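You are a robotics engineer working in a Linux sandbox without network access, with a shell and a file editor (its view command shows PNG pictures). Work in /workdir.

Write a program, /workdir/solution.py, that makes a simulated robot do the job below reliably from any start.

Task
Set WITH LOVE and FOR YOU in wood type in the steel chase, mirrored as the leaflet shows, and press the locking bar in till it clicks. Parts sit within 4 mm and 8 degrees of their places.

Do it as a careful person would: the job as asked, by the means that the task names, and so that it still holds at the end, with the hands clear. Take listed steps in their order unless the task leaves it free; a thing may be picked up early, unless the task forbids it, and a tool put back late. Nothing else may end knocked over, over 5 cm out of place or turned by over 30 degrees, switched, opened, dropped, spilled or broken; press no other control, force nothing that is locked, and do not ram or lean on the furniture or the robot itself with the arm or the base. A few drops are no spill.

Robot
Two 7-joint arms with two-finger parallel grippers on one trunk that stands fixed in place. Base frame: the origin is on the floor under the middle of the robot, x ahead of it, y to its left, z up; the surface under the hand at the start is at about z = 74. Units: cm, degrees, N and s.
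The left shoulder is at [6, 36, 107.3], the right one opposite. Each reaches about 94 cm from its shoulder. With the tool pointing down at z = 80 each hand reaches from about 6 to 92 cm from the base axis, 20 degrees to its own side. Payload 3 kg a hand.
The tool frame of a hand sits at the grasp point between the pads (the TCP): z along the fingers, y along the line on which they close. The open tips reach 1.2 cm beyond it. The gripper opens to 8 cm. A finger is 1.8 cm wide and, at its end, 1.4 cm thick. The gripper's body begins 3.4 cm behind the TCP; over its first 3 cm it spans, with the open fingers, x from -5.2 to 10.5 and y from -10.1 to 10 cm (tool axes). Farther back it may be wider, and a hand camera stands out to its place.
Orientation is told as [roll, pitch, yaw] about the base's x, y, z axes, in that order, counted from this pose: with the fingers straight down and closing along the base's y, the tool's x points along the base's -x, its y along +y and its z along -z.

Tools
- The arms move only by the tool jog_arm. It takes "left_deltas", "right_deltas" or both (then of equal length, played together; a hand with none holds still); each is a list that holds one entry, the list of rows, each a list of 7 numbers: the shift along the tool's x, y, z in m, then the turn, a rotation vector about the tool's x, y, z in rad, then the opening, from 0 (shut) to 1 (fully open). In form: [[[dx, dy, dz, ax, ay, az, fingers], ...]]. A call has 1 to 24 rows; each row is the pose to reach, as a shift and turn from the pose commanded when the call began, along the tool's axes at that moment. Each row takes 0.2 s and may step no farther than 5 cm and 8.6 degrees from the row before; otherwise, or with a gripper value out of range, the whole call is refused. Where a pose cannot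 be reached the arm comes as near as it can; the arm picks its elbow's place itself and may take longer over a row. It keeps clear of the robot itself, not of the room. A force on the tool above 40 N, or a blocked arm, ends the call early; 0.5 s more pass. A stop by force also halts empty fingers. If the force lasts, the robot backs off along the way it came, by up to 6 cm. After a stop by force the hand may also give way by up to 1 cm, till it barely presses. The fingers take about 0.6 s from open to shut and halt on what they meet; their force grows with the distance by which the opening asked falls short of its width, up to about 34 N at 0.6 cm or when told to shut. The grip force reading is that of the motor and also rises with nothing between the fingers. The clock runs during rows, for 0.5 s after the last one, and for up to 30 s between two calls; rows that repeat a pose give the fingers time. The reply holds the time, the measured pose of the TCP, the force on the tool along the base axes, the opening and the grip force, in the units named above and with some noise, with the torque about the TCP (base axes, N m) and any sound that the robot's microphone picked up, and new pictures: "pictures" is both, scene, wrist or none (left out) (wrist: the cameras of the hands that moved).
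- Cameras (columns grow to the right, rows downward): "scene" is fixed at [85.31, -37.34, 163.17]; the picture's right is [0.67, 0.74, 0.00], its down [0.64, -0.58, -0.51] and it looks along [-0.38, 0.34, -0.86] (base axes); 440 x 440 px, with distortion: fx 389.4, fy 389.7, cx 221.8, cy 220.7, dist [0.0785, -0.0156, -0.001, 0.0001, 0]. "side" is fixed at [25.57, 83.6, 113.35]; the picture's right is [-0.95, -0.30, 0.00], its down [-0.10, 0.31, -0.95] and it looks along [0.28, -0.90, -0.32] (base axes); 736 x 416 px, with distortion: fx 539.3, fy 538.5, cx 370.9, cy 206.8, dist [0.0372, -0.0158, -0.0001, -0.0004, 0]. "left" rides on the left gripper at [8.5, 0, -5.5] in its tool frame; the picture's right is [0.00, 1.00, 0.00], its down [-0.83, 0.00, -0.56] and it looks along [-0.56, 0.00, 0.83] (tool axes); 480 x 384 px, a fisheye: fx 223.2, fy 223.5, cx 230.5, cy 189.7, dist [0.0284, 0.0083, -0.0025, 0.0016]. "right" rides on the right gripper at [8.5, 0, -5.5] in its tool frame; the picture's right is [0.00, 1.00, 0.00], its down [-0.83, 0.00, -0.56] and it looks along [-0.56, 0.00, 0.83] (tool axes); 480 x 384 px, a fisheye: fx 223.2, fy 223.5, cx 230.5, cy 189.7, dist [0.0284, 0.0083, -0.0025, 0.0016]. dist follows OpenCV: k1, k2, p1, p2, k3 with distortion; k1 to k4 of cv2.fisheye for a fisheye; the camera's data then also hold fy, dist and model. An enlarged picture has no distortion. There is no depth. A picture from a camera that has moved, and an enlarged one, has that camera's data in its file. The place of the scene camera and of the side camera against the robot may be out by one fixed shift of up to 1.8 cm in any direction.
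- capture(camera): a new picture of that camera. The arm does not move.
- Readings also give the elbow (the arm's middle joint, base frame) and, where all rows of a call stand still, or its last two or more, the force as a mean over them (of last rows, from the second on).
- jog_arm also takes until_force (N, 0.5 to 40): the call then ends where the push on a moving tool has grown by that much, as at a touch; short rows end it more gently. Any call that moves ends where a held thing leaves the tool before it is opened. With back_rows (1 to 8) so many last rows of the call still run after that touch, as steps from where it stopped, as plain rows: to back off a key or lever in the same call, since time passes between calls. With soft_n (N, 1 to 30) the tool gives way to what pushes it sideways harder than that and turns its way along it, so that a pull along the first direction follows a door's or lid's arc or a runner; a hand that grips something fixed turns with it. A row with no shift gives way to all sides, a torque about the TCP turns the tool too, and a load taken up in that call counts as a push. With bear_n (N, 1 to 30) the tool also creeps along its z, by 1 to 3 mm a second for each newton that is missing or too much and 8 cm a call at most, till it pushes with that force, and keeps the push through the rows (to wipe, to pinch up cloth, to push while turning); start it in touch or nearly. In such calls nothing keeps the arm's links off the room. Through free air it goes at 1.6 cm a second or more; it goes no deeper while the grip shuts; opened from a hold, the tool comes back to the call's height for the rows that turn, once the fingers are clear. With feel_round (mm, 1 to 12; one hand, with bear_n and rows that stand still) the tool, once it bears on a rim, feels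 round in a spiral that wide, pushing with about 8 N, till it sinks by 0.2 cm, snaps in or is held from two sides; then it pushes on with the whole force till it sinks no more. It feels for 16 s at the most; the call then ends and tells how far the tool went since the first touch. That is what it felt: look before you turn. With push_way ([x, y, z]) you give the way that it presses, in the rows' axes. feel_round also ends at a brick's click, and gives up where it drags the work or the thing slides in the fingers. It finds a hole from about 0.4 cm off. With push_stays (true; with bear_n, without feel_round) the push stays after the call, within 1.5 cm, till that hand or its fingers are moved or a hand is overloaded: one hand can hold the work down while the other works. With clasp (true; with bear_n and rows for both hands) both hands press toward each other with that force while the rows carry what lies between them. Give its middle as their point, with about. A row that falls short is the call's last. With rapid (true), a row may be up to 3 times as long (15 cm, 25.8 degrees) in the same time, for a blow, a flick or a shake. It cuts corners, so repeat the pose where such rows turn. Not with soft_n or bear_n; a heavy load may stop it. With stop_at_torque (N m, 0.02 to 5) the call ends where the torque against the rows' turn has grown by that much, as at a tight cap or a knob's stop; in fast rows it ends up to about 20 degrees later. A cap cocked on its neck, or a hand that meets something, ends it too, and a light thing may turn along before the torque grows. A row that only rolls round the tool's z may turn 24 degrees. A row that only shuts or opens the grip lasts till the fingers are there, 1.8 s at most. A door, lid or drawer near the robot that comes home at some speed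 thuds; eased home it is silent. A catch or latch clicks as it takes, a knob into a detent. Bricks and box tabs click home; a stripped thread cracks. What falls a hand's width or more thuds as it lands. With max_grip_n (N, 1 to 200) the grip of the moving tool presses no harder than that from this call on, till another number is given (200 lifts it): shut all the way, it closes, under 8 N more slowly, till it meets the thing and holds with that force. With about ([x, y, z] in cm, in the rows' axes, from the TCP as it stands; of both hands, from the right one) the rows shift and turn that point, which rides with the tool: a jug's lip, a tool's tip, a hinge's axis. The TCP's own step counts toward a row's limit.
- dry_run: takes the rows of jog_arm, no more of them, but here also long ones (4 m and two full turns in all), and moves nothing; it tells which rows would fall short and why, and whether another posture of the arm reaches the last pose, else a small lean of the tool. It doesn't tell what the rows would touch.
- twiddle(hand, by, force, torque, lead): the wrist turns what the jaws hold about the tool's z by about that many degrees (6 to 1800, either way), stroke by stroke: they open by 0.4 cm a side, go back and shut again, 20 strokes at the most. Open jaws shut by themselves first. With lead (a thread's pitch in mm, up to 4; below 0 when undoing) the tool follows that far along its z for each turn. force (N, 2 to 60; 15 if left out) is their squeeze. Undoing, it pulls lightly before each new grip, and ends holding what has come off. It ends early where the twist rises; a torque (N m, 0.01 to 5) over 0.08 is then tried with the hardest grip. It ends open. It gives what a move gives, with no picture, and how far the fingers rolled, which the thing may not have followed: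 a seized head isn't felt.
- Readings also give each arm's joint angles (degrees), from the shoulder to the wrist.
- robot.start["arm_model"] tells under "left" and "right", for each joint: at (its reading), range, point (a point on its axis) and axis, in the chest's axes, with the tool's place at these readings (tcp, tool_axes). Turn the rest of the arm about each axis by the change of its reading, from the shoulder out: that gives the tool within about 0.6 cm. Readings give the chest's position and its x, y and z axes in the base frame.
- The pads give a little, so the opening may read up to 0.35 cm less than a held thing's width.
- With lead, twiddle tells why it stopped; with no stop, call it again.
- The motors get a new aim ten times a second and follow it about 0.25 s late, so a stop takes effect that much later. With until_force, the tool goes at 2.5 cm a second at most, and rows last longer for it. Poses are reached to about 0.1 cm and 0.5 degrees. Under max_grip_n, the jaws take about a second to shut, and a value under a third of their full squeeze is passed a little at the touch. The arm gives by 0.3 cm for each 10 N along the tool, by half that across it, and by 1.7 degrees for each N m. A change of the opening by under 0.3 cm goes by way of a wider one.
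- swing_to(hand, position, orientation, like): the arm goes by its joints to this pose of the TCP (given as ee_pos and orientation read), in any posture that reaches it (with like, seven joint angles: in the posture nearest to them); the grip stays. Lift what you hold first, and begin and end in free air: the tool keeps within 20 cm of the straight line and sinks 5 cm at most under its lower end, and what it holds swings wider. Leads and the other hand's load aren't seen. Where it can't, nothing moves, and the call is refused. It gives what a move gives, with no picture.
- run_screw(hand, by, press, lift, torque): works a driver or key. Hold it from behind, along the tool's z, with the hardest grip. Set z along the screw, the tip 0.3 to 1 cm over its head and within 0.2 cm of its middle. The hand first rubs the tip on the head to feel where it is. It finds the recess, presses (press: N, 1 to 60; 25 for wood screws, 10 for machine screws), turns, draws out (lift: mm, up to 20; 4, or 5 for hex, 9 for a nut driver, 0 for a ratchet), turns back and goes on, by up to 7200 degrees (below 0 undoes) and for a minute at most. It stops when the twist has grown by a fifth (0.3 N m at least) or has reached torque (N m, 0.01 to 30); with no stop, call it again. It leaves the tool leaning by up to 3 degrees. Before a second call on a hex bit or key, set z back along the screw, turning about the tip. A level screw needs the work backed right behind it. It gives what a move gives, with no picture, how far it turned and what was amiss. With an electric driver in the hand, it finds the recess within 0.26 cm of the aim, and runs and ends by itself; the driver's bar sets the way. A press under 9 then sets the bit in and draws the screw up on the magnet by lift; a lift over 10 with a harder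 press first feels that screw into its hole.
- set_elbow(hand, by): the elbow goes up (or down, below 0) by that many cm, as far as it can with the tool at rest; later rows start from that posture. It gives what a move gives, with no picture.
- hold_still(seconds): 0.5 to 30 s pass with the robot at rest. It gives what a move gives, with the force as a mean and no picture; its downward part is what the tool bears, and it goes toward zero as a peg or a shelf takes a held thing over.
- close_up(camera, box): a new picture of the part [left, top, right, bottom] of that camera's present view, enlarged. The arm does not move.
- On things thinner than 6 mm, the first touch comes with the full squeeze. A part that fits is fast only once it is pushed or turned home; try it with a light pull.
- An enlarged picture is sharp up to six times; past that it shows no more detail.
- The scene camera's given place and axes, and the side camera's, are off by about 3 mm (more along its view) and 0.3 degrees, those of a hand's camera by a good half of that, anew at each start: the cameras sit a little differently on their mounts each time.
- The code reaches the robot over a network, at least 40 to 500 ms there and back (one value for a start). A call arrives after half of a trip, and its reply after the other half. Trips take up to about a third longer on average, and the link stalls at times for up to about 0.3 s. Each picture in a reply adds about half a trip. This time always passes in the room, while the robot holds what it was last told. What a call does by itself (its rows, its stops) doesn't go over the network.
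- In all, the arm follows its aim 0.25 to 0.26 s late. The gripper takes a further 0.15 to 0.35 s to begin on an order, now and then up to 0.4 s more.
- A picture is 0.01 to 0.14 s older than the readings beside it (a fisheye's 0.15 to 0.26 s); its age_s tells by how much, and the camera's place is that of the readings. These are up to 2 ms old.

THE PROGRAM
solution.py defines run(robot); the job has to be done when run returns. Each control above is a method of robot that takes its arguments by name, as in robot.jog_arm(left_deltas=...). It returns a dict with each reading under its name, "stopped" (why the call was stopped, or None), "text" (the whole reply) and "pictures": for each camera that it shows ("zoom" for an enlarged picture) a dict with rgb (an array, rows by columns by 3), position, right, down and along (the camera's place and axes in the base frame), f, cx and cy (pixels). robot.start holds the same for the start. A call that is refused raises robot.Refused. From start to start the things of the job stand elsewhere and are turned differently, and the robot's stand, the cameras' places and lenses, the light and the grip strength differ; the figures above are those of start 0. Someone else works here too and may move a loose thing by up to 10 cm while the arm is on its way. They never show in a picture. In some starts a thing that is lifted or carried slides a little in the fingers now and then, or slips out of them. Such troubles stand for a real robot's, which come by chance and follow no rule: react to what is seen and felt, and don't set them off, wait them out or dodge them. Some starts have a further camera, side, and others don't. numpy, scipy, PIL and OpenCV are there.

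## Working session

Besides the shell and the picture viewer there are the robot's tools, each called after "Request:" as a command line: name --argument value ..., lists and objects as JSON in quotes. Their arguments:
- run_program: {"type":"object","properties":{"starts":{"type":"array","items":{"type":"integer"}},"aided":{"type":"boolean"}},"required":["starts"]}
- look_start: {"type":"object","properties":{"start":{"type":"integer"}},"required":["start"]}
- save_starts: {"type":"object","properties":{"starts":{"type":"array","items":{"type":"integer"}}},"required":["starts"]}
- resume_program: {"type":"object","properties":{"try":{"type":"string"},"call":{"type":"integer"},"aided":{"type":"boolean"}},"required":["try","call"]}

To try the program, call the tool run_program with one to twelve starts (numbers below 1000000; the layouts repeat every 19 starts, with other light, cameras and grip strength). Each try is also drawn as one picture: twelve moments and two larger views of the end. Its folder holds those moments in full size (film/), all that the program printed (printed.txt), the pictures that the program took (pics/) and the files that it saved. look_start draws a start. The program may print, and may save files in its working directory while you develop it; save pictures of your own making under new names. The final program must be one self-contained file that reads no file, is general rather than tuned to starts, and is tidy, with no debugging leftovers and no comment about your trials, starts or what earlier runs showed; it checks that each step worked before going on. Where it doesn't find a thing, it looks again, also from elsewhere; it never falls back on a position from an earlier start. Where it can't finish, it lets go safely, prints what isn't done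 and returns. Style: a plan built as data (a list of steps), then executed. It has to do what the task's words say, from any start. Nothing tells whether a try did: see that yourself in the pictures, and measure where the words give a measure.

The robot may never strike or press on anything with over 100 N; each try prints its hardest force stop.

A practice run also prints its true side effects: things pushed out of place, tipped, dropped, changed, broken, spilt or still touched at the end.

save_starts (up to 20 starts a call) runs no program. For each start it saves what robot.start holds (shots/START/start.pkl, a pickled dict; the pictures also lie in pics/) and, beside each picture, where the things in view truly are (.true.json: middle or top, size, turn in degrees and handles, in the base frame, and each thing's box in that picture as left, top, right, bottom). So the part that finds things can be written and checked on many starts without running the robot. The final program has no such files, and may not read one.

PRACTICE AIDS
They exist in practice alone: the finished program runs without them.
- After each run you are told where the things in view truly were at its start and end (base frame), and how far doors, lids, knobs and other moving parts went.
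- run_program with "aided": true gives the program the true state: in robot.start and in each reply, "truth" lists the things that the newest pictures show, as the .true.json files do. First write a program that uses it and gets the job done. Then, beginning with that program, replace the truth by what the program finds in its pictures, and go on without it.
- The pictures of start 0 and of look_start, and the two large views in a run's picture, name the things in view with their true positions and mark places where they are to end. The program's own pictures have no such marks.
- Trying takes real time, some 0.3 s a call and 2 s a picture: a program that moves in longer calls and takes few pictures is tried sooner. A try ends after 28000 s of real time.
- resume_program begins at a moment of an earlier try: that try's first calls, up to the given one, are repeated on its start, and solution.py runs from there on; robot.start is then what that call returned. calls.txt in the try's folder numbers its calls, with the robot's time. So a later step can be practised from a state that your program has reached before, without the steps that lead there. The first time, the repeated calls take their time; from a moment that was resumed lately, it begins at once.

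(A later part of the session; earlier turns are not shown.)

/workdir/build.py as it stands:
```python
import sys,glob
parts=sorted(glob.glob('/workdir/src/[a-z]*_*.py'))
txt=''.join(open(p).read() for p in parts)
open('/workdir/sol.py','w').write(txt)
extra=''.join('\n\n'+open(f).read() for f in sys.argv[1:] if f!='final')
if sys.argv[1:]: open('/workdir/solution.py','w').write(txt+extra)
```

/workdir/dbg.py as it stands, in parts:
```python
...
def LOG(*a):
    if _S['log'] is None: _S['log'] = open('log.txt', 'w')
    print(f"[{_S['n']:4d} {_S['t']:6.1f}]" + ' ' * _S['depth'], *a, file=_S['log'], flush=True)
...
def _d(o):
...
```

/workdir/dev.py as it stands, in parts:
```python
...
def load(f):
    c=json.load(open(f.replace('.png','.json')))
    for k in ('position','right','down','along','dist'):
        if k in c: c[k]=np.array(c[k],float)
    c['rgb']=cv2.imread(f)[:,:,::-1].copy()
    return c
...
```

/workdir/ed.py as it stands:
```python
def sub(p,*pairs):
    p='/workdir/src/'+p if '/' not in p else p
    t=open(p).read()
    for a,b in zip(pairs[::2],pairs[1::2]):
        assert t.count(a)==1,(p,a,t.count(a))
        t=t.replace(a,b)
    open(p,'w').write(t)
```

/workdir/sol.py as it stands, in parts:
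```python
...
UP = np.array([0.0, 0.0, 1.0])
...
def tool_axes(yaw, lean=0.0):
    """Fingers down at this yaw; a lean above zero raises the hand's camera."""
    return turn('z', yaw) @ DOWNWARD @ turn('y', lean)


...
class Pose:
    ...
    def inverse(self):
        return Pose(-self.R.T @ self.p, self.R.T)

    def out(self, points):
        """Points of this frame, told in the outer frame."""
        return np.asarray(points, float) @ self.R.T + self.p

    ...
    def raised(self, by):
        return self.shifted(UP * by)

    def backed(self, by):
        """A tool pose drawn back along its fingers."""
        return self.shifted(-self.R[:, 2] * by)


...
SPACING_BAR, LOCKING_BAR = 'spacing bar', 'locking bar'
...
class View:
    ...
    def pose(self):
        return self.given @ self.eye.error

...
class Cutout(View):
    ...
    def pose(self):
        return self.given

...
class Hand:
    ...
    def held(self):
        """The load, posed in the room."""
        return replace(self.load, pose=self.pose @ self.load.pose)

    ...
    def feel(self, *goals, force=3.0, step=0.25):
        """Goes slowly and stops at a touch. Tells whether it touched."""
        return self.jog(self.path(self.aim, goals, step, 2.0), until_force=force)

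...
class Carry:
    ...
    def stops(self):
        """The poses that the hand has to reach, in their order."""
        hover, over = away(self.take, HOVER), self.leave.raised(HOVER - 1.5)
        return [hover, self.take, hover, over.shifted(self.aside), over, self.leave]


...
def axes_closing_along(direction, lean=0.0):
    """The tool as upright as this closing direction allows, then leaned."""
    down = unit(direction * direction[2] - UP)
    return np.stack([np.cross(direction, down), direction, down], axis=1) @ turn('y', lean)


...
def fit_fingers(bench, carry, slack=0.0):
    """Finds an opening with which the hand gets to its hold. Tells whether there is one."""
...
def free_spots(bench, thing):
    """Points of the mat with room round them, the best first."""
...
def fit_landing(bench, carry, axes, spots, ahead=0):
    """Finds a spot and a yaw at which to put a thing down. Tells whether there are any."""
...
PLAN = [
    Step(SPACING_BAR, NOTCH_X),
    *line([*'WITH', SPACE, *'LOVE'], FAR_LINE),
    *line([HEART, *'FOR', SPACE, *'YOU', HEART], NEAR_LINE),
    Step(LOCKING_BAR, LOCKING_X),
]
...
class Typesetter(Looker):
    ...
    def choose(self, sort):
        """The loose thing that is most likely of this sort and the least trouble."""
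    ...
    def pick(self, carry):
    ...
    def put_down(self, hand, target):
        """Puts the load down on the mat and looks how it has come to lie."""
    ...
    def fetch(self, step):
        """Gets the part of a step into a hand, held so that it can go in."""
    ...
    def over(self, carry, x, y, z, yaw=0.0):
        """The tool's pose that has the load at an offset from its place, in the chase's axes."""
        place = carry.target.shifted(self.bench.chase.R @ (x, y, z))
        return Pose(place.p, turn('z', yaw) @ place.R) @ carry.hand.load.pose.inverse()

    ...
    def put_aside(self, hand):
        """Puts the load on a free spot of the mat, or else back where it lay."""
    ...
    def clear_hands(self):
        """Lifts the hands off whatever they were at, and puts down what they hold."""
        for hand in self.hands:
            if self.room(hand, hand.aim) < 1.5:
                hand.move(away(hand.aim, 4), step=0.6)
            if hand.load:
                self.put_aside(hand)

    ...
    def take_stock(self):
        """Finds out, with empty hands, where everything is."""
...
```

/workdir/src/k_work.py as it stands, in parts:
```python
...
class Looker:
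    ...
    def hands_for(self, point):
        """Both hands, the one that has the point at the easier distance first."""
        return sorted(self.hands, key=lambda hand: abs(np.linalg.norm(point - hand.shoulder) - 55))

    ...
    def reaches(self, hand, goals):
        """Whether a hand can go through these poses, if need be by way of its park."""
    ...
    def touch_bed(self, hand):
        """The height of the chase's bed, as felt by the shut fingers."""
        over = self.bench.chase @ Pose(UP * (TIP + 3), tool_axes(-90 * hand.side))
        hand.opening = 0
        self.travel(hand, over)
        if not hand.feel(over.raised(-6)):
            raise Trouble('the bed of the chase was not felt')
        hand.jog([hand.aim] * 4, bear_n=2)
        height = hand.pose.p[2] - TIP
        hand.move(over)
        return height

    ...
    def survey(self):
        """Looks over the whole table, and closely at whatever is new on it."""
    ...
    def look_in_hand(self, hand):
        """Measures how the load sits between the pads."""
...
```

Request:
run_program --starts '[100,101,102,104]'

```text
start 100: the program ran to its end; ended at 484 s after 375 calls; force stops 0; side effects: none; picture: runs/020_start100/film.png
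truly, at the start (base frame, cm): spacing bar middle [52.9, 0.5, 75.5], turned -89.0 degrees; letter w block middle [63.8, 25.0, 76.1], turned -179.0 degrees; letter i block middle [43.7, -35.1, 75.2], turned 35.0 degrees; letter t block middle [59.1, -31.5, 75.7], turned -152.0 degrees; letter h block middle [73.0, 7.8, 76.1], turned -106.0 degrees; space block middle [42.1, -17.2, 75.0], turned -57.0 degrees; letter l block middle [67.8, -15.4, 76.1], turned -15.0 degrees; letter o block middle [72.4, -1.6, 76.1], turned 76.0 degrees; letter v block middle [69.1, -35.0, 75.2], turned 85.0 degrees; letter e block middle [69.9, 26.5, 76.1], turned 153.0 degrees; heart block middle [58.1, -35.9, 75.2], turned 32.0 degrees; letter f block middle [75.3, -27.4, 75.2], turned 12.0 degrees; letter o block middle [55.6, 17.4, 76.1], turned -137.0 degrees; letter r block middle [68.7, 37.9, 75.2], turned 38.0 degrees; space block middle [74.5, -35.6, 75.0], turned -10.0 degrees; letter y block middle [43.2, 21.0, 75.2], turned -61.0 degrees
truly, at the end (base frame, cm): spacing bar middle [52.9, 0.5, 75.5], turned -89.0 degrees; letter w block middle [63.8, 25.0, 76.1], turned -179.0 degrees; letter i block middle [43.7, -35.1, 75.2], turned 35.0 degrees; letter t block middle [59.1, -31.5, 75.7], turned -151.0 degrees; letter h block middle [73.0, 7.8, 76.1], turned -106.0 degrees; space block middle [42.1, -17.2, 75.0], turned -57.0 degrees; letter l block middle [67.8, -15.4, 76.1], turned -15.0 degrees; letter o block middle [72.4, -1.6, 76.1], turned 76.0 degrees; letter v block middle [69.1, -35.0, 75.2], turned 85.0 degrees; letter e block middle [69.9, 26.5, 76.1], turned 153.0 degrees; heart block middle [58.1, -35.9, 75.2], turned 32.0 degrees; letter f block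 middle [75.3, -27.4, 75.2], turned 12.0 degrees; letter o block middle [55.6, 17.4, 76.1], turned -137.0 degrees; letter r block middle [68.7, 37.9, 75.2], turned 38.0 degrees; space block middle [74.5, -35.6, 75.0], turned -10.0 degrees; letter y block middle [43.2, 21.0, 75.2], turned -61.0 degrees
Not in place: spacing bar, W, I, T, H, space, L, O, V, E, heart, F, O, R, space, Y, O, U, heart, locking bar.

start 101: the program ran to its end; ended at 525 s after 361 calls; force stops 0; side effects: none; picture: runs/020_start101/film.png
truly, at the start (base frame, cm): spacing bar middle [38.6, -0.3, 75.5], turned 97.0 degrees; letter w block middle [59.7, 14.8, 75.7], turned -152.0 degrees; letter i block middle [28.3, -3.2, 75.2], turned 98.0 degrees; letter t block middle [55.4, -32.1, 75.6], turned -26.0 degrees; letter h block middle [38.9, 18.7, 76.1], turned 20.0 degrees; space block middle [37.9, -28.2, 75.9], turned 114.0 degrees; letter l block middle [28.4, -14.3, 75.2], turned 80.0 degrees; letter o block middle [33.1, 26.8, 76.1], turned -7.0 degrees; letter v block middle [28.4, -20.1, 75.2], turned 43.0 degrees; letter e block middle [57.7, 32.8, 75.6], turned 141.0 degrees; heart block middle [33.1, 15.1, 76.1], turned -60.0 degrees; letter f block middle [39.0, -21.4, 76.1], turned 165.0 degrees; letter o block middle [34.7, 34.3, 75.3], turned -177.0 degrees; letter r block middle [47.0, 38.2, 75.2], turned -76.0 degrees; space block middle [49.5, -35.5, 75.0], turned -4.0 degrees; letter y block middle [27.8, 21.2, 75.2], turned -2.0 degrees
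truly, at the end (base frame, cm): spacing bar middle [38.6, -0.3, 75.5], turned 97.0 degrees; letter w block middle [59.7, 14.8, 75.7], turned -152.0 degrees; letter i block middle [28.3, -3.2, 75.2], turned 98.0 degrees; letter t block middle [55.4, -32.1, 75.6], turned -26.0 degrees; letter h block middle [38.9, 18.7, 76.1], turned 20.0 degrees; space block middle [37.9, -28.2, 75.9], turned 114.0 degrees; letter l block middle [28.4, -14.3, 75.2], turned 80.0 degrees; letter o block middle [33.1, 26.8, 76.1], turned -7.0 degrees; letter v block middle [28.4, -20.1, 75.2], turned 43.0 degrees; letter e block middle [57.7, 32.8, 75.6], turned 141.0 degrees; heart block middle [33.1, 15.1, 76.1], turned -60.0 degrees; letter f block middle [39.0, -21.4, 76.1], turned 165.0 degrees; letter o block middle [34.7, 34.3, 75.3], turned -177.0 degrees; letter r block middle [47.0, 38.2, 75.2], turned -76.0 degrees; space block middle [49.5, -35.5, 75.0], turned -4.0 degrees; letter y block middle [27.8, 21.2, 75.2], turned -2.0 degrees
Not in place: spacing bar, W, I, T, H, space, L, O, V, E, heart, F, O, R, space, Y, O, U, heart, locking bar.

start 102: the program ran to its end; ended at 479 s after 406 calls; force stops 0; side effects: none; picture: runs/020_start102/film.png
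truly, at the start (base frame, cm): spacing bar middle [52.9, 0.5, 75.5], turned -89.0 degrees; letter w block middle [43.7, 16.0, 75.6], turned 153.0 degrees; letter i block middle [42.9, -24.0, 75.2], turned -77.0 degrees; letter t block middle [75.7, -7.0, 75.0], turned -112.0 degrees; letter h block middle [63.0, 35.1, 75.2], turned 92.0 degrees; space block middle [77.7, -30.5, 75.0], turned -13.0 degrees; letter l block middle [47.1, -18.7, 76.1], turned 130.0 degrees; letter o block middle [47.8, 31.1, 76.1], turned 91.0 degrees; letter v block middle [72.1, -36.3, 75.2], turned -3.0 degrees; letter e block middle [70.9, 26.3, 76.1], turned -72.0 degrees; heart block middle [70.6, 13.9, 76.1], turned -85.0 degrees; letter f block middle [76.1, -0.9, 74.9], turned -15.0 degrees; letter o block middle [54.0, 22.8, 76.1], turned -53.0 degrees; letter r block middle [61.4, 21.2, 76.1], turned -91.0 degrees; space block middle [71.2, -25.4, 75.9], turned 145.0 degrees; letter y block middle [44.0, 25.4, 75.6], turned 120.0 degrees
truly, at the end (base frame, cm): spacing bar middle [52.9, 0.5, 75.5], turned -89.0 degrees; letter w block middle [43.7, 16.0, 75.6], turned 153.0 degrees; letter i block middle [42.9, -24.0, 75.2], turned -77.0 degrees; letter t block middle [75.7, -7.0, 75.0], turned -112.0 degrees; letter h block middle [63.0, 35.1, 75.2], turned 92.0 degrees; space block middle [77.7, -30.5, 75.0], turned -13.0 degrees; letter l block middle [47.1, -18.7, 76.1], turned 130.0 degrees; letter o block middle [47.8, 31.1, 76.1], turned 91.0 degrees; letter v block middle [72.1, -36.3, 75.2], turned -3.0 degrees; letter e block middle [70.9, 26.3, 76.1], turned -72.0 degrees; heart block middle [70.6, 13.9, 76.1], turned -85.0 degrees; letter f block middle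 [76.1, -0.9, 74.9], turned -15.0 degrees; letter o block middle [54.0, 22.8, 76.1], turned -53.0 degrees; letter r block middle [61.4, 21.2, 76.1], turned -90.0 degrees; space block middle [71.2, -25.4, 75.9], turned 145.0 degrees; letter y block middle [43.9, 25.2, 75.6], turned 123.0 degrees
Not in place: spacing bar, W, I, T, H, space, L, O, V, E, heart, F, O, R, space, Y, O, U, heart, locking bar.

start 104: the program ran to its end; ended at 582 s after 378 calls; force stops 1, the hardest at 40 N; side effects: none; picture: runs/020_start104/film.png
truly, at the start (base frame, cm): spacing bar middle [42.9, 0.5, 75.5], turned -89.0 degrees; letter w block middle [64.9, -15.0, 75.6], turned 18.0 degrees; letter i block middle [31.7, 11.9, 75.2], turned 79.0 degrees; letter t block middle [32.2, -21.8, 75.3], turned 93.0 degrees; letter h block middle [43.2, 26.1, 76.1], turned -137.0 degrees; space block middle [53.7, -26.5, 75.9], turned 121.0 degrees; letter l block middle [33.1, -27.4, 74.9], turned -110.0 degrees; letter o block middle [49.4, 33.7, 75.1], turned -122.0 degrees; letter v block middle [59.6, -36.1, 75.2], turned 17.0 degrees; letter e block middle [62.3, -3.7, 76.1], turned 174.0 degrees; heart block middle [66.6, -28.6, 75.2], turned 26.0 degrees; letter f block middle [44.5, -16.5, 76.1], turned 167.0 degrees; letter o block middle [65.4, 24.1, 75.2], turned -23.0 degrees; letter r block middle [36.4, 20.2, 76.1], turned -170.0 degrees; space block middle [45.4, -21.1, 75.9], turned -81.0 degrees; letter y block middle [55.0, 16.0, 76.1], turned 118.0 degrees
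truly, at the end (base frame, cm): spacing bar middle [42.9, 0.5, 75.5], turned -89.0 degrees; letter w block middle [64.9, -15.0, 75.6], turned 18.0 degrees; letter i block middle [31.7, 11.9, 75.2], turned 79.0 degrees; letter t block middle [32.2, -21.8, 75.3], turned 93.0 degrees; letter h block middle [43.2, 26.1, 76.1], turned -137.0 degrees; space block middle [53.7, -26.5, 75.9], turned 121.0 degrees; letter l block middle [33.1, -27.4, 74.9], turned -110.0 degrees; letter o block middle [49.4, 33.7, 75.1], turned -122.0 degrees; letter v block middle [59.6, -36.1, 75.2], turned 17.0 degrees; letter e block middle [62.3, -3.7, 76.1], turned 174.0 degrees; heart block middle [66.6, -28.6, 75.2], turned 26.0 degrees; letter f block middle [44.5, -16.5, 76.1], turned 167.0 degrees; letter o block middle [65.4, 24.1, 75.2], turned -23.0 degrees; letter r block middle [36.4, 20.2, 76.1], turned -170.0 degrees; space block middle [45.4, -21.1, 75.9], turned -81.0 degrees; letter y block middle [55.0, 16.0, 76.1], turned 118.0 degrees
Not in place: spacing bar, W, I, T, H, space, L, O, V, E, heart, F, O, R, space, Y, O, U, heart, locking bar.
```

```bash
cd /workdir; for s in 100 101 102 104; do echo == $s; ./lq 020_start$s 130 999 165 | grep -E "locking|TIPPED|HELD|!!|no place|limit|jog \{\}|in hand" | grep -v "= True"| sed 's/locking bar/LB/g' | cut -c1-150; done; grep -h "40 N" runs/020_start104/log.txt | cut -c1-160
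```

```text
== 100
138 LB@[44.8 4.3 75.4] tilt10 yaw114
144 > pick left LB@[44.8 4.3 75.4] tilt10 yaw114 take [44.2 4.2 77.4] yaw-155 lean9.2 roll4.7 open3.2 leave [67.0 0.5 77.9] yaw-0
157 HELD LB@[44.6 4.7 81.2] tilt10 yaw114
160 in hand: moved [-0.0 0.0 -0.0] [-0.0 0.3 0.0] w 1.5 mf 0.0 0.06875
167 TIPPED
206 LB@[ 49.1 -13.8 75.5] yaw90
212 > pick right LB@[ 49.1 -13.8 75.5] yaw90 take [ 49.4 -13.8 77.6] yaw0 open3.2 leave [67.0 0.5 77.9] yaw-0
225 HELD LB@[ 49.2 -13.7 81.5] yaw89
228 in hand: moved [-0.0 0. 0.0] [-0.0 0.2 -0.3] w 1.4 mf 0.0 0.01724137931034475
228 no place to tip
280 LB@[ 48.5 -13.8 75.5] yaw90
281 > pick right LB@[ 48.5 -13.8 75.5] yaw90 take [ 48.3 -13.8 77.6] yaw-179 open3.2 leave [67.0 0.5 77.9] yaw-0
292 > pick right LB@[ 48.5 -13.8 75.5] yaw90 take [ 48.7 -13.8 77.6] yaw0 open3.2 leave [67.0 0.5 77.9] yaw-0
305 HELD LB@[ 48.5 -13.9 81.5] yaw90
308 in hand: moved [-0.0 -0. 0.0] [ 0.0 0.2 -0. ] w 1.5 mf 0.0 0.01724137931034475
313 TIPPED
351 LB@[ 47.5 -13.9 75.5] yaw90
352 > pick right LB@[ 47.5 -13.9 75.5] yaw90 take [ 47.7 -13.9 77.6] yaw0 open3.2 leave [67.0 0.5 77.9] yaw-0
365 HELD LB@[ 47.4 -13.9 81.6 ] yaw89
== 101
174 LB@[32.5 0.5 75.5] yaw89
177 > pick right LB@[32.5 0.5 75.5] yaw89 take [32.2 0.5 77.6] yaw-180 open3.2 leave [51.9 0.5 77.9] yaw0
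189 HELD LB@[32.4 0.5 81.4] yaw88
192 in hand: moved [-0.0 -0.0 0.0] [ 0.1 0.1 -0.0] w 1.5 mf 0.1 0.1864406779661019
198 TIPPED
223 LB@[32.6 -9.3 75.5] yaw91
227 > pick right LB@[32.6 -9.3 75.5] yaw91 take [32.9 -9.3 77.6] yaw1 open3.2 leave [51.9 0.5 77.9] yaw0
242 HELD LB@[32.6 -9.3 81.5] yaw90
245 in hand: moved [0.0 0.0 0.1 ] [-0.1 0.0 -0.1] w 1.5 mf 0.0 0.0389830508474578
245 no place to tip
283 LB@[ 50.1 -27.3 75.5] yaw50
286 > pick right LB@[ 50.1 -27.3 75.5] yaw50 take [ 49.9 -27.1 77.6] yaw-219 open3.2 leave [51.9 0.5 77.9] yaw0
299 HELD LB@[ 49.9 -27.2 81.5] yaw50
302 in hand: moved [-0.0 -0. 0.0] [-0. 0.3 0.3] w 1.4 mf 0.0 0.0076923076923077
307 TIPPED
332 LB@[ 48.8 -27.9 75.5] yaw31
335 > pick right LB@[ 48.8 -27.9 75.5] yaw31 take [ 48.7 -27.7 77.6] yaw-239 open3.2 leave [51.9 0.5 77.9] yaw0
349 HELD LB@[ 48.7 -27.9 81.5] yaw31
== 102
174 LB@[47.4 0.5 75.5] yaw88
181 > pick left LB@[47.4 0.5 75.5] yaw88 take [47.7 0.5 77.6] yaw-1 open3.2 leave [66.9 0.4 77.9] yaw-0
195 HELD LB@[47.4 0.4 81.4] yaw89
198 in hand: moved [-0.0 0.0 0.1] [-0.1 0.2 0.1] w 1.4 mf 0.0 0.00000000000000044
205 TIPPED
243 LB@[ 56.4 -17. 75.5] yaw90
249 > pick right LB@[ 56.4 -17. 75.5] yaw90 take [ 56.7 -17. 77.6] yaw0 open3.2 leave [66.9 0.4 77.9] yaw-0
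261 HELD LB@[ 56.4 -17.0 81.5] yaw90
264 in hand: moved [-0.1 0.0 0.0] [-0.1 0.3 -0.1] w 1.4 mf 0.0 0.0084745762711862
264 no place to tip
312 LB@[ 54.2 -18.5 75.5] yaw130
313 > pick right LB@[ 54.2 -18.5 75.5] yaw130 take [ 54.4 -18.3 77.6] yaw40 open3.2 leave [66.9 0.4 77.9] yaw-0
326 HELD LB@[ 54.1 -18.4 81.6] yaw130
329 in hand: moved [0.0 0.0 0.0] [-0.0 0.0 -0.2] w 1.4 mf 0.0 0.01746031746031744
335 TIPPED
372 LB@[ 54.7 -17.0 75.5] yaw89
373 > pick right LB@[ 54.7 -17.0 75.5] yaw89 take [ 54.5 -17.0 77.6] yaw-180 open3.2 leave [66.9 0.4 77.9] yaw-0
383 > pick right LB@[ 54.8 -17.1 75.5] yaw89 take [ 55.0 -17.1 77.6] yaw-0 open3.2 leave [66.9 0.4 77.9] yaw-0
396 HELD LB@[ 54.6 -16.9 81.5 ] yaw89
== 104
178 LB@[34.6 -6.8 75.3] tilt16 yaw102
183 > pick right LB@[34.6 -6.8 75.3] tilt16 yaw102 take [34.3 -6.7 77.4] yaw12 lean-15.7 roll-3.6 open3.2 leave [57.0 0.5 77.9] yaw0
197 HELD LB@[34.6 -6.2 81.2] tilt17 yaw102
200 in hand: moved [-0.0 0.0 -0.1 ] [-0.1 0.4 -0.4 ] w 1.5 mf 0.0 0.03333333333333326
205 TIPPED
229 LB@[ 37.8 -13.9 75.5] yaw90
235 > pick right LB@[ 37.8 -13.9 75.5] yaw90 take [ 38.1 -13.9 77.6] yaw0 open3.2 leave [57.0 0.5 77.9] yaw0
248 HELD LB@[ 37.9 -13.8 81.5 ] yaw90
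251 in hand: moved [-0.0 0.0 0.1 ] [-0.1 0.3 -0.5 ] w 1.5 mf 0.0 0.00000000000000044
251 no place to tip
289 LB@[ 38.5 -13.8 75.5] yaw90
295 > pick right LB@[ 38.5 -13.8 75.5] yaw90 take [ 38.8 -13.8 77.6] yaw0 open3.2 leave [57.0 0.5 77.9] yaw0
306 HELD LB@[ 38.6 -13.7 81.5 ] yaw90
309 in hand: moved [-0.0 0.0 0.0] [-0.2 0.4 -0.4] w 1.5 mf 0.0 0.00000000000000044
314 TIPPED
339 LB@[ 37.4 -13.9 75.5] yaw90
342 > pick right LB@[ 37.4 -13.9 75.5] yaw90 take [ 37.1 -13.9 77.6] yaw-180 open3.2 leave [57.0 0.5 77.9] yaw0
353 > pick right LB@[ 37.4 -13.9 75.5] yaw89 take [ 37.6 -13.9 77.6] yaw-0 open3.2 leave [57.0 0.5 77.9] yaw0
368 HELD LB@[ 37.5 -13.9 81.6] yaw90
[  42   67.4]    jog {'until_force': 3.0} [53.4   0.88 76.47] [ -0.3   0.  -90.2] F [-0.3  0.1 -0.1] w 0.0 stopped in row 17 (left hand): the force on the tool 
```

```bash
cd /workdir && grep -n "limit" runs/020_start104/log.txt | cut -c1-200; python3 - <<'E'
import pickle,numpy as np
st,rec=pickle.load(open('/workdir/runs/020_start104/rec.pkl','rb'))
for n,(name,kw,rep) in enumerate(rec,1):
    if rep.get('stopped') and 'grew' not in rep['stopped'] and 'grown' not in rep['stopped']: print(n,name,rep['stopped'][:300])
E
```

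```text
5:[  42   67.4]    jog {'until_force': 3.0} [53.4   0.88 76.47] [ -0.3   0.  -90.2] F [-0.3  0.1 -0.1] w 0.0 stopped in row 17 (left hand): the force on the tool passed its limit at 40 N (the reading
42 jog_arm stopped in row 17 (left hand): the force on the tool passed its limit at 40 N (the readings are from after the stop); the commanded pose is now the measured one
256 jog_arm stopped in row 12 (right hand): the force on the tool changed by as much as was asked; the commanded pose now lies on the row's line, as far along as the tool got
372 jog_arm stopped in row 12 (right hand): the force on the tool changed by as much as was asked; the commanded pose now lies on the row's line, as far along as the tool got
```

```bash
cd /workdir && cat > e.py <<'E'
from ed import sub
sub('k_work.py', "if not hand.feel(over.raised(-6)):", "if not hand.feel(over.raised(-6), step=0.12):")
E
python3 e.py; cat > w/tip.py <<'E'
def _work(self):
    self.take_stock(); step = PLAN[-1]; b = self.bench
    for n in range(2):
        try:
            bar = self.choose(LOCKING_BAR); found = None
            for h, sign, (first, last) in itertools.product(self.hands_for(bar.pose.p), (1, -1), ((-30, 55), (50, -35))[::1 - 2 * n]):
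                axes = axes_closing_along(bar.pose.R[:, 0] * sign, first); in_hand = axes.T @ bar.pose.R
                take = Pose(bar.pose.out(UP * 2.0), axes).backed(0.9)
                c = Carry(h, bar, bar.pose.inverse() @ take, take.inverse() @ bar.pose, None)
                if fit_fingers(b, c) and fit_landing(b, c, tool_axes(0, last) @ in_hand, free_spots(b, bar) + UP * 0.3) and self.reaches(h, c.stops()):
                    found = c; break
            if not found: LOG('no place to tip'); continue
            if self.pick(found): self.put_down(h, found.target); LOG('TIPPED')
            self.survey()
            carry = self.fetch(step); h = carry.hand; LOG('HELD', _d(h.held()))
            self.look_in_hand(h); self.put_aside(h)
        except self.troubles as e:
            LOG('!!', e); self.clear_hands(); self.survey()
Typesetter.work = _work
E
python3 build.py dbg.py w/tip.py
```

```text
(no output)
```

Request:
run_program --starts '[101,102,104]'

```text
start 101: the program ran to its end; ended at 263 s after 177 calls; force stops 0; side effects: none; picture: runs/021_start101/film.png
truly, at the start (base frame, cm): spacing bar middle [38.6, -0.3, 75.5], turned 97.0 degrees; letter w block middle [59.7, 14.8, 75.7], turned -152.0 degrees; letter i block middle [28.3, -3.2, 75.2], turned 98.0 degrees; letter t block middle [55.4, -32.1, 75.6], turned -26.0 degrees; letter h block middle [38.9, 18.7, 76.1], turned 20.0 degrees; space block middle [37.9, -28.2, 75.9], turned 114.0 degrees; letter l block middle [28.4, -14.3, 75.2], turned 80.0 degrees; letter o block middle [33.1, 26.8, 76.1], turned -7.0 degrees; letter v block middle [28.4, -20.1, 75.2], turned 43.0 degrees; letter e block middle [57.7, 32.8, 75.6], turned 141.0 degrees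; heart block middle [33.1, 15.1, 76.1], turned -60.0 degrees; letter f block middle [39.0, -21.4, 76.1], turned 165.0 degrees; letter o block middle [34.7, 34.3, 75.3], turned -177.0 degrees; letter r block middle [47.0, 38.2, 75.2], turned -76.0 degrees; space block middle [49.5, -35.5, 75.0], turned -4.0 degrees; letter y block middle [27.8, 21.2, 75.2], turned -2.0 degrees
truly, at the end (base frame, cm): spacing bar middle [38.6, -0.3, 75.5], turned 97.0 degrees; letter w block middle [59.7, 14.8, 75.7], turned -152.0 degrees; letter i block middle [28.3, -3.2, 75.2], turned 98.0 degrees; letter t block middle [55.4, -32.1, 75.6], turned -26.0 degrees; letter h block middle [38.9, 18.7, 76.1], turned 20.0 degrees; space block middle [37.9, -28.2, 75.9], turned 114.0 degrees; letter l block middle [28.4, -14.3, 75.2], turned 80.0 degrees; letter o block middle [33.1, 26.8, 76.1], turned -7.0 degrees; letter v block middle [28.4, -20.1, 75.2], turned 43.0 degrees; letter e block middle [59.0, 42.5, 75.2], turned 135.0 degrees; heart block middle [33.1, 15.1, 76.1], turned -60.0 degrees; letter f block middle [39.0, -21.4, 76.1], turned 165.0 degrees; letter o block middle [34.7, 34.3, 75.3], turned -177.0 degrees; letter r block middle [47.0, 38.2, 75.2], turned -76.0 degrees; space block middle [49.5, -35.5, 75.0], turned -4.0 degrees; letter y block middle [27.8, 21.2, 75.2], turned -2.0 degrees
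Not in place: spacing bar, W, I, T, H, space, L, O, V, E, heart, F, O, R, space, Y, O, U, heart, locking bar.

start 102: the program ran to its end; ended at 646 s after 508 calls; force stops 0; side effects: none; picture: runs/021_start102/film.png
truly, at the start (base frame, cm): spacing bar middle [52.9, 0.5, 75.5], turned -89.0 degrees; letter w block middle [43.7, 16.0, 75.6], turned 153.0 degrees; letter i block middle [42.9, -24.0, 75.2], turned -77.0 degrees; letter t block middle [75.7, -7.0, 75.0], turned -112.0 degrees; letter h block middle [63.0, 35.1, 75.2], turned 92.0 degrees; space block middle [77.7, -30.5, 75.0], turned -13.0 degrees; letter l block middle [47.1, -18.7, 76.1], turned 130.0 degrees; letter o block middle [47.8, 31.1, 76.1], turned 91.0 degrees; letter v block middle [72.1, -36.3, 75.2], turned -3.0 degrees; letter e block middle [70.9, 26.3, 76.1], turned -72.0 degrees; heart block middle [70.6, 13.9, 76.1], turned -85.0 degrees; letter f block middle [76.1, -0.9, 74.9], turned -15.0 degrees; letter o block middle [54.0, 22.8, 76.1], turned -53.0 degrees; letter r block middle [61.4, 21.2, 76.1], turned -91.0 degrees; space block middle [71.2, -25.4, 75.9], turned 145.0 degrees; letter y block middle [44.0, 25.4, 75.6], turned 120.0 degrees
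truly, at the end (base frame, cm): spacing bar middle [52.9, 0.5, 75.5], turned -89.0 degrees; letter w block middle [43.7, 16.0, 75.6], turned 153.0 degrees; letter i block middle [42.9, -24.0, 75.2], turned -77.0 degrees; letter t block middle [75.7, -7.0, 75.0], turned -112.0 degrees; letter h block middle [63.0, 35.1, 75.2], turned 92.0 degrees; space block middle [77.7, -30.5, 75.0], turned -13.0 degrees; letter l block middle [47.1, -18.7, 76.1], turned 130.0 degrees; letter o block middle [47.8, 31.1, 76.1], turned 91.0 degrees; letter v block middle [72.1, -36.3, 75.2], turned -3.0 degrees; letter e block middle [70.9, 26.3, 76.1], turned -72.0 degrees; heart block middle [70.6, 13.9, 76.1], turned -85.0 degrees; letter f block middle [76.1, -0.9, 74.9], turned -15.0 degrees; letter o block middle [54.0, 22.8, 76.1], turned -53.0 degrees; letter r block middle [61.4, 21.2, 76.1], turned -91.0 degrees; space block middle [71.2, -25.4, 75.9], turned 145.0 degrees; letter y block middle [43.9, 25.2, 75.6], turned 123.0 degrees
Not in place: spacing bar, W, I, T, H, space, L, O, V, E, heart, F, O, R, space, Y, O, U, heart, locking bar.

start 104: the program ran to its end; ended at 558 s after 346 calls; force stops 0; side effects: none; picture: runs/021_start104/film.png
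truly, at the start (base frame, cm): spacing bar middle [42.9, 0.5, 75.5], turned -89.0 degrees; letter w block middle [64.9, -15.0, 75.6], turned 18.0 degrees; letter i block middle [31.7, 11.9, 75.2], turned 79.0 degrees; letter t block middle [32.2, -21.8, 75.3], turned 93.0 degrees; letter h block middle [43.2, 26.1, 76.1], turned -137.0 degrees; space block middle [53.7, -26.5, 75.9], turned 121.0 degrees; letter l block middle [33.1, -27.4, 74.9], turned -110.0 degrees; letter o block middle [49.4, 33.7, 75.1], turned -122.0 degrees; letter v block middle [59.6, -36.1, 75.2], turned 17.0 degrees; letter e block middle [62.3, -3.7, 76.1], turned 174.0 degrees; heart block middle [66.6, -28.6, 75.2], turned 26.0 degrees; letter f block middle [44.5, -16.5, 76.1], turned 167.0 degrees; letter o block middle [65.4, 24.1, 75.2], turned -23.0 degrees; letter r block middle [36.4, 20.2, 76.1], turned -170.0 degrees; space block middle [45.4, -21.1, 75.9], turned -81.0 degrees; letter y block middle [55.0, 16.0, 76.1], turned 118.0 degrees
truly, at the end (base frame, cm): spacing bar middle [42.9, 0.5, 75.5], turned -89.0 degrees; letter w block middle [64.9, -15.0, 75.6], turned 18.0 degrees; letter i block middle [31.7, 11.9, 75.2], turned 79.0 degrees; letter t block middle [32.6, -12.9, 75.3], turned 92.0 degrees; letter h block middle [43.2, 26.1, 76.1], turned -137.0 degrees; space block middle [53.7, -26.5, 75.9], turned 121.0 degrees; letter l block middle [33.1, -27.4, 74.9], turned -110.0 degrees; letter o block middle [49.4, 33.7, 75.1], turned -122.0 degrees; letter v block middle [59.6, -36.1, 75.2], turned 17.0 degrees; letter e block middle [62.3, -3.7, 76.1], turned 174.0 degrees; heart block middle [66.6, -28.6, 75.2], turned 26.0 degrees; letter f block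 middle [44.5, -16.5, 76.1], turned 167.0 degrees; letter o block middle [65.4, 24.1, 75.2], turned -23.0 degrees; letter r block middle [36.4, 20.2, 76.1], turned -170.0 degrees; space block middle [45.4, -21.0, 75.9], turned -81.0 degrees; letter y block middle [55.0, 16.0, 76.1], turned 118.0 degrees
Not in place: spacing bar, W, I, T, H, space, L, O, V, E, heart, F, O, R, space, Y, O, U, heart, locking bar.
```

```bash
cd /workdir && for s in 101 102 104; do echo == $s; ./lq 021_start$s 130 999 165 | grep -E "locking|TIPPED|HELD|!!|no place|limit|jog \{\}|in hand|slab" | sed 's/locking bar/LB/g' | cut -c1-150; done
```

```text
== 101
175 LB@[32.5 0.5 75.5] yaw89
175 no place to tip
175 no place to tip
== 102
186 LB@[47.5 0.4 75.4] yaw88
190 > pick right LB@[47.5 0.4 75.4] yaw88 take [47.0 0.4 78.2] yaw-1 lean-30.0 open3.2 leave [ 51.1 -29.8 76.8] yaw-60 lean55.0
194 = True LB@[47.5 0.4 75.4] yaw89 mf 0.0
212 TIPPED
235 > study slab@[ 39.3 -49.7 75.3] [1.5 1.5 1.4] x[1. 0. 0.]
249 LB@[ 49.7 -27.5 75.7] tilt90 yaw30
254 > pick right LB@[ 49.7 -27.5 75.7] tilt90 yaw30 take [ 51.2 -30. 76.4] yaw-59 lean50.0 open2.2 leave [ 50.0 -27.5 78.5] yaw-200 lean-30.0
258 = True LB@[ 49.9 -27.4 75.7] tilt90 yaw30 mf 0.0
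263 > pick right LB@[ 49.9 -27.4 75.7] tilt90 yaw30 take [ 51.1 -29.4 76.4] yaw-239 lean-30.0 open2.1 leave [ 50.0 -27.5 78.1] yaw-20 lean50.0
267 = True LB@[ 49.8 -27.4 75.7] tilt90 yaw30 mf 0.0
312 > study slab@[ 39.3 -49.7 75.3] [1.5 1.5 1.4] x[1. 0. 0.]
327 LB@[ 49.9 -27.5 75.4] yaw70
328 > pick right LB@[ 49.9 -27.5 75.4] yaw70 take [ 49.7 -27.4 77.6] yaw-199 open3.2 leave [67.0 0.4 77.9] yaw-0
332 = True LB@[ 49.9 -27.5 75.4] yaw69 mf 0.0
340 HELD LB@[ 49.9 -27.5 81.4] yaw69
343 in hand: moved [-0.1 -0.0 0.0] [0.0 0.1 0.1] w 1.5 mf 0.1 0.128571428571429
377 > study slab@[ 39.3 -49.7 75.3] [1.5 1.5 1.4] x[1. 0. 0.]
391 LB@[ 52.8 -27.4 75.4] yaw89
396 > pick right LB@[ 52.8 -27.4 75.4] yaw89 take [ 52.4 -27.4 78.2] yaw-0 lean-30.0 open3.2 leave [ 54.9 -29.2 76.8] yaw-40 lean55.0
400 = True LB@[ 52.9 -27.4 75.4] yaw89 mf 0.2
416 TIPPED
441 > study slab@[ 39.1 -49.7 75.3] [1.5 1.5 1.4] x[1. 0. 0.]
455 LB@[ 52.8 -27.5 75.7] tilt90 yaw50
459 > pick right LB@[ 52.8 -27.5 75.7] tilt90 yaw50 take [ 55.0 -29.3 76.4] yaw-39 lean50.0 open2.2 leave [ 53.0 -27.5 78.5] yaw-200 lean-30.0
463 = True LB@[ 52.9 -27.4 75.7] tilt90 yaw49 mf 0.0
464 > pick right LB@[ 52.9 -27.4 75.7] tilt90 yaw49 take [ 54.7 -28.9 76.4] yaw-220 lean-30.0 open2.1 leave [ 53.0 -27.4 78.1] yaw0 lean50.0
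469 !! the LB is not where it was
492 > study slab@[ 39.3 -50.0 75.3] [1.5 1.5 1.4] x[1. 0. 0.]
506 LB@[ 53.9 -20.7 75.7] tilt90 yaw50
== 104
192 LB@[34.6 -6.8 75.3 ] tilt16 yaw102
194 > pick right LB@[34.6 -6.8 75.3 ] tilt16 yaw102 take [33.6 -6.8 78. ] yaw12 lean-29.9 roll-3.6 open3.2 leave [ 35.7 -13.9 77.4] yaw-180 lean55.0
198 = True LB@[34.7 -6.6 75.2] tilt16 yaw102 mf 0.0
218 TIPPED
219 jog {} [ 35.8 -15.9 84.1] [ -0.4 52.2 169.7] F [-0.1 0.9 -0.1] w 7.9 STOP3
220 !! the right hand met something on its way
261 LB@[ 38.0 -13.9 75.8] tilt90 yaw90
267 > pick right LB@[ 38.0 -13.9 75.8] tilt90 yaw90 take [ 35.5 -13.9 76.5] yaw0 lean-30.0 open3.2 leave [ 38.9 -19.9 78.3] yaw0 lean55.0
271 = True LB@[ 38.0 -13.7 75.8] tilt90 yaw90 mf 0.0
290 TIPPED
316 LB@[ 38.7 -19.8 75.5] yaw89
319 > pick right LB@[ 38.7 -19.8 75.5] yaw89 take [ 38.4 -19.8 77.6] yaw-180 open3.2 leave [57.0 0.5 77.9] yaw0
324 = True LB@[ 38.7 -19.9 75.5] yaw89 mf 0.0
331 HELD LB@[ 38.6 -19.9 81.5] yaw90
334 in hand: moved [-0.1 0. 0.0] [-0.0 0.1 -0.1] w 1.5 mf 0.0 0.0084745762711862
```

```bash
cd /workdir && ls && wc -l src/*.py && cat w/opt.py && cat build.py && ls runs | tail -30
```

```text
build.py
dbg.py
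dev.py
e.py
ed.py
lg
lq
mock.py
mont.py
pics
plansim.py
runs
shots
sol.py
solution.py
src
start0
survey.py
t1.py
t10.py
t11.py
t12.py
t13.py
t2.py
t20.py
t21.py
t22.py
t23.py
t24.py
t25.py
t26.py
t27.py
t28.py
t2b.py
t3.py
t30.py
t31.py
t32.py
t33.py
t34.py
t35.py
t36.py
t37.py
t38.py
t39.py
t4.py
t40.py
t41.py
t42.py
t43.py
t44.py
t45.py
t46.py
t47.py
t48.py
t49.py
t5.py
t50.py
t51.py
t52.py
t53.py
t54.py
t55.py
t56.py
t57.py
t58.py
t59.py
t6.py
t60.py
t61.py
t62.py
t7.py
t8.py
t9.py
w
   101 src/a_base.py
    40 src/b_const.py
   195 src/c_view.py
   117 src/cc_fit.py
   100 src/d_chase.py
    27 src/e1.py
    17 src/e2.py
    26 src/e3.py
    16 src/e4.py
    47 src/e5.py
    55 src/explib.py
   165 src/f_bench.py
   232 src/g_type.py
   191 src/h_hand.py
   193 src/i_bench.py
   167 src/j_ways.py
   272 src/k_work.py
   407 src/l_set.py
  2368 total
STOP_STEP=99
import sys,glob
parts=sorted(glob.glob('/workdir/src/[a-z]*_*.py'))
txt=''.join(open(p).read() for p in parts)
open('/workdir/sol.py','w').write(txt)
extra=''.join('\n\n'+open(f).read() for f in sys.argv[1:] if f!='final')
if sys.argv[1:]: open('/workdir/solution.py','w').write(txt+extra)
017_start16
017_start17
017_start18
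017_start43
017_start45
017_start46
017_start48
018_start100
018_start101
018_start102
018_start103
018_start104
018_start105
018_start106
018_start48
019_start110
019_start111
019_start112
019_start113
019_start114
019_start115
019_start116
019_start48
020_start100
020_start101
020_start102
020_start104
021_start101
021_start102
021_start104
```

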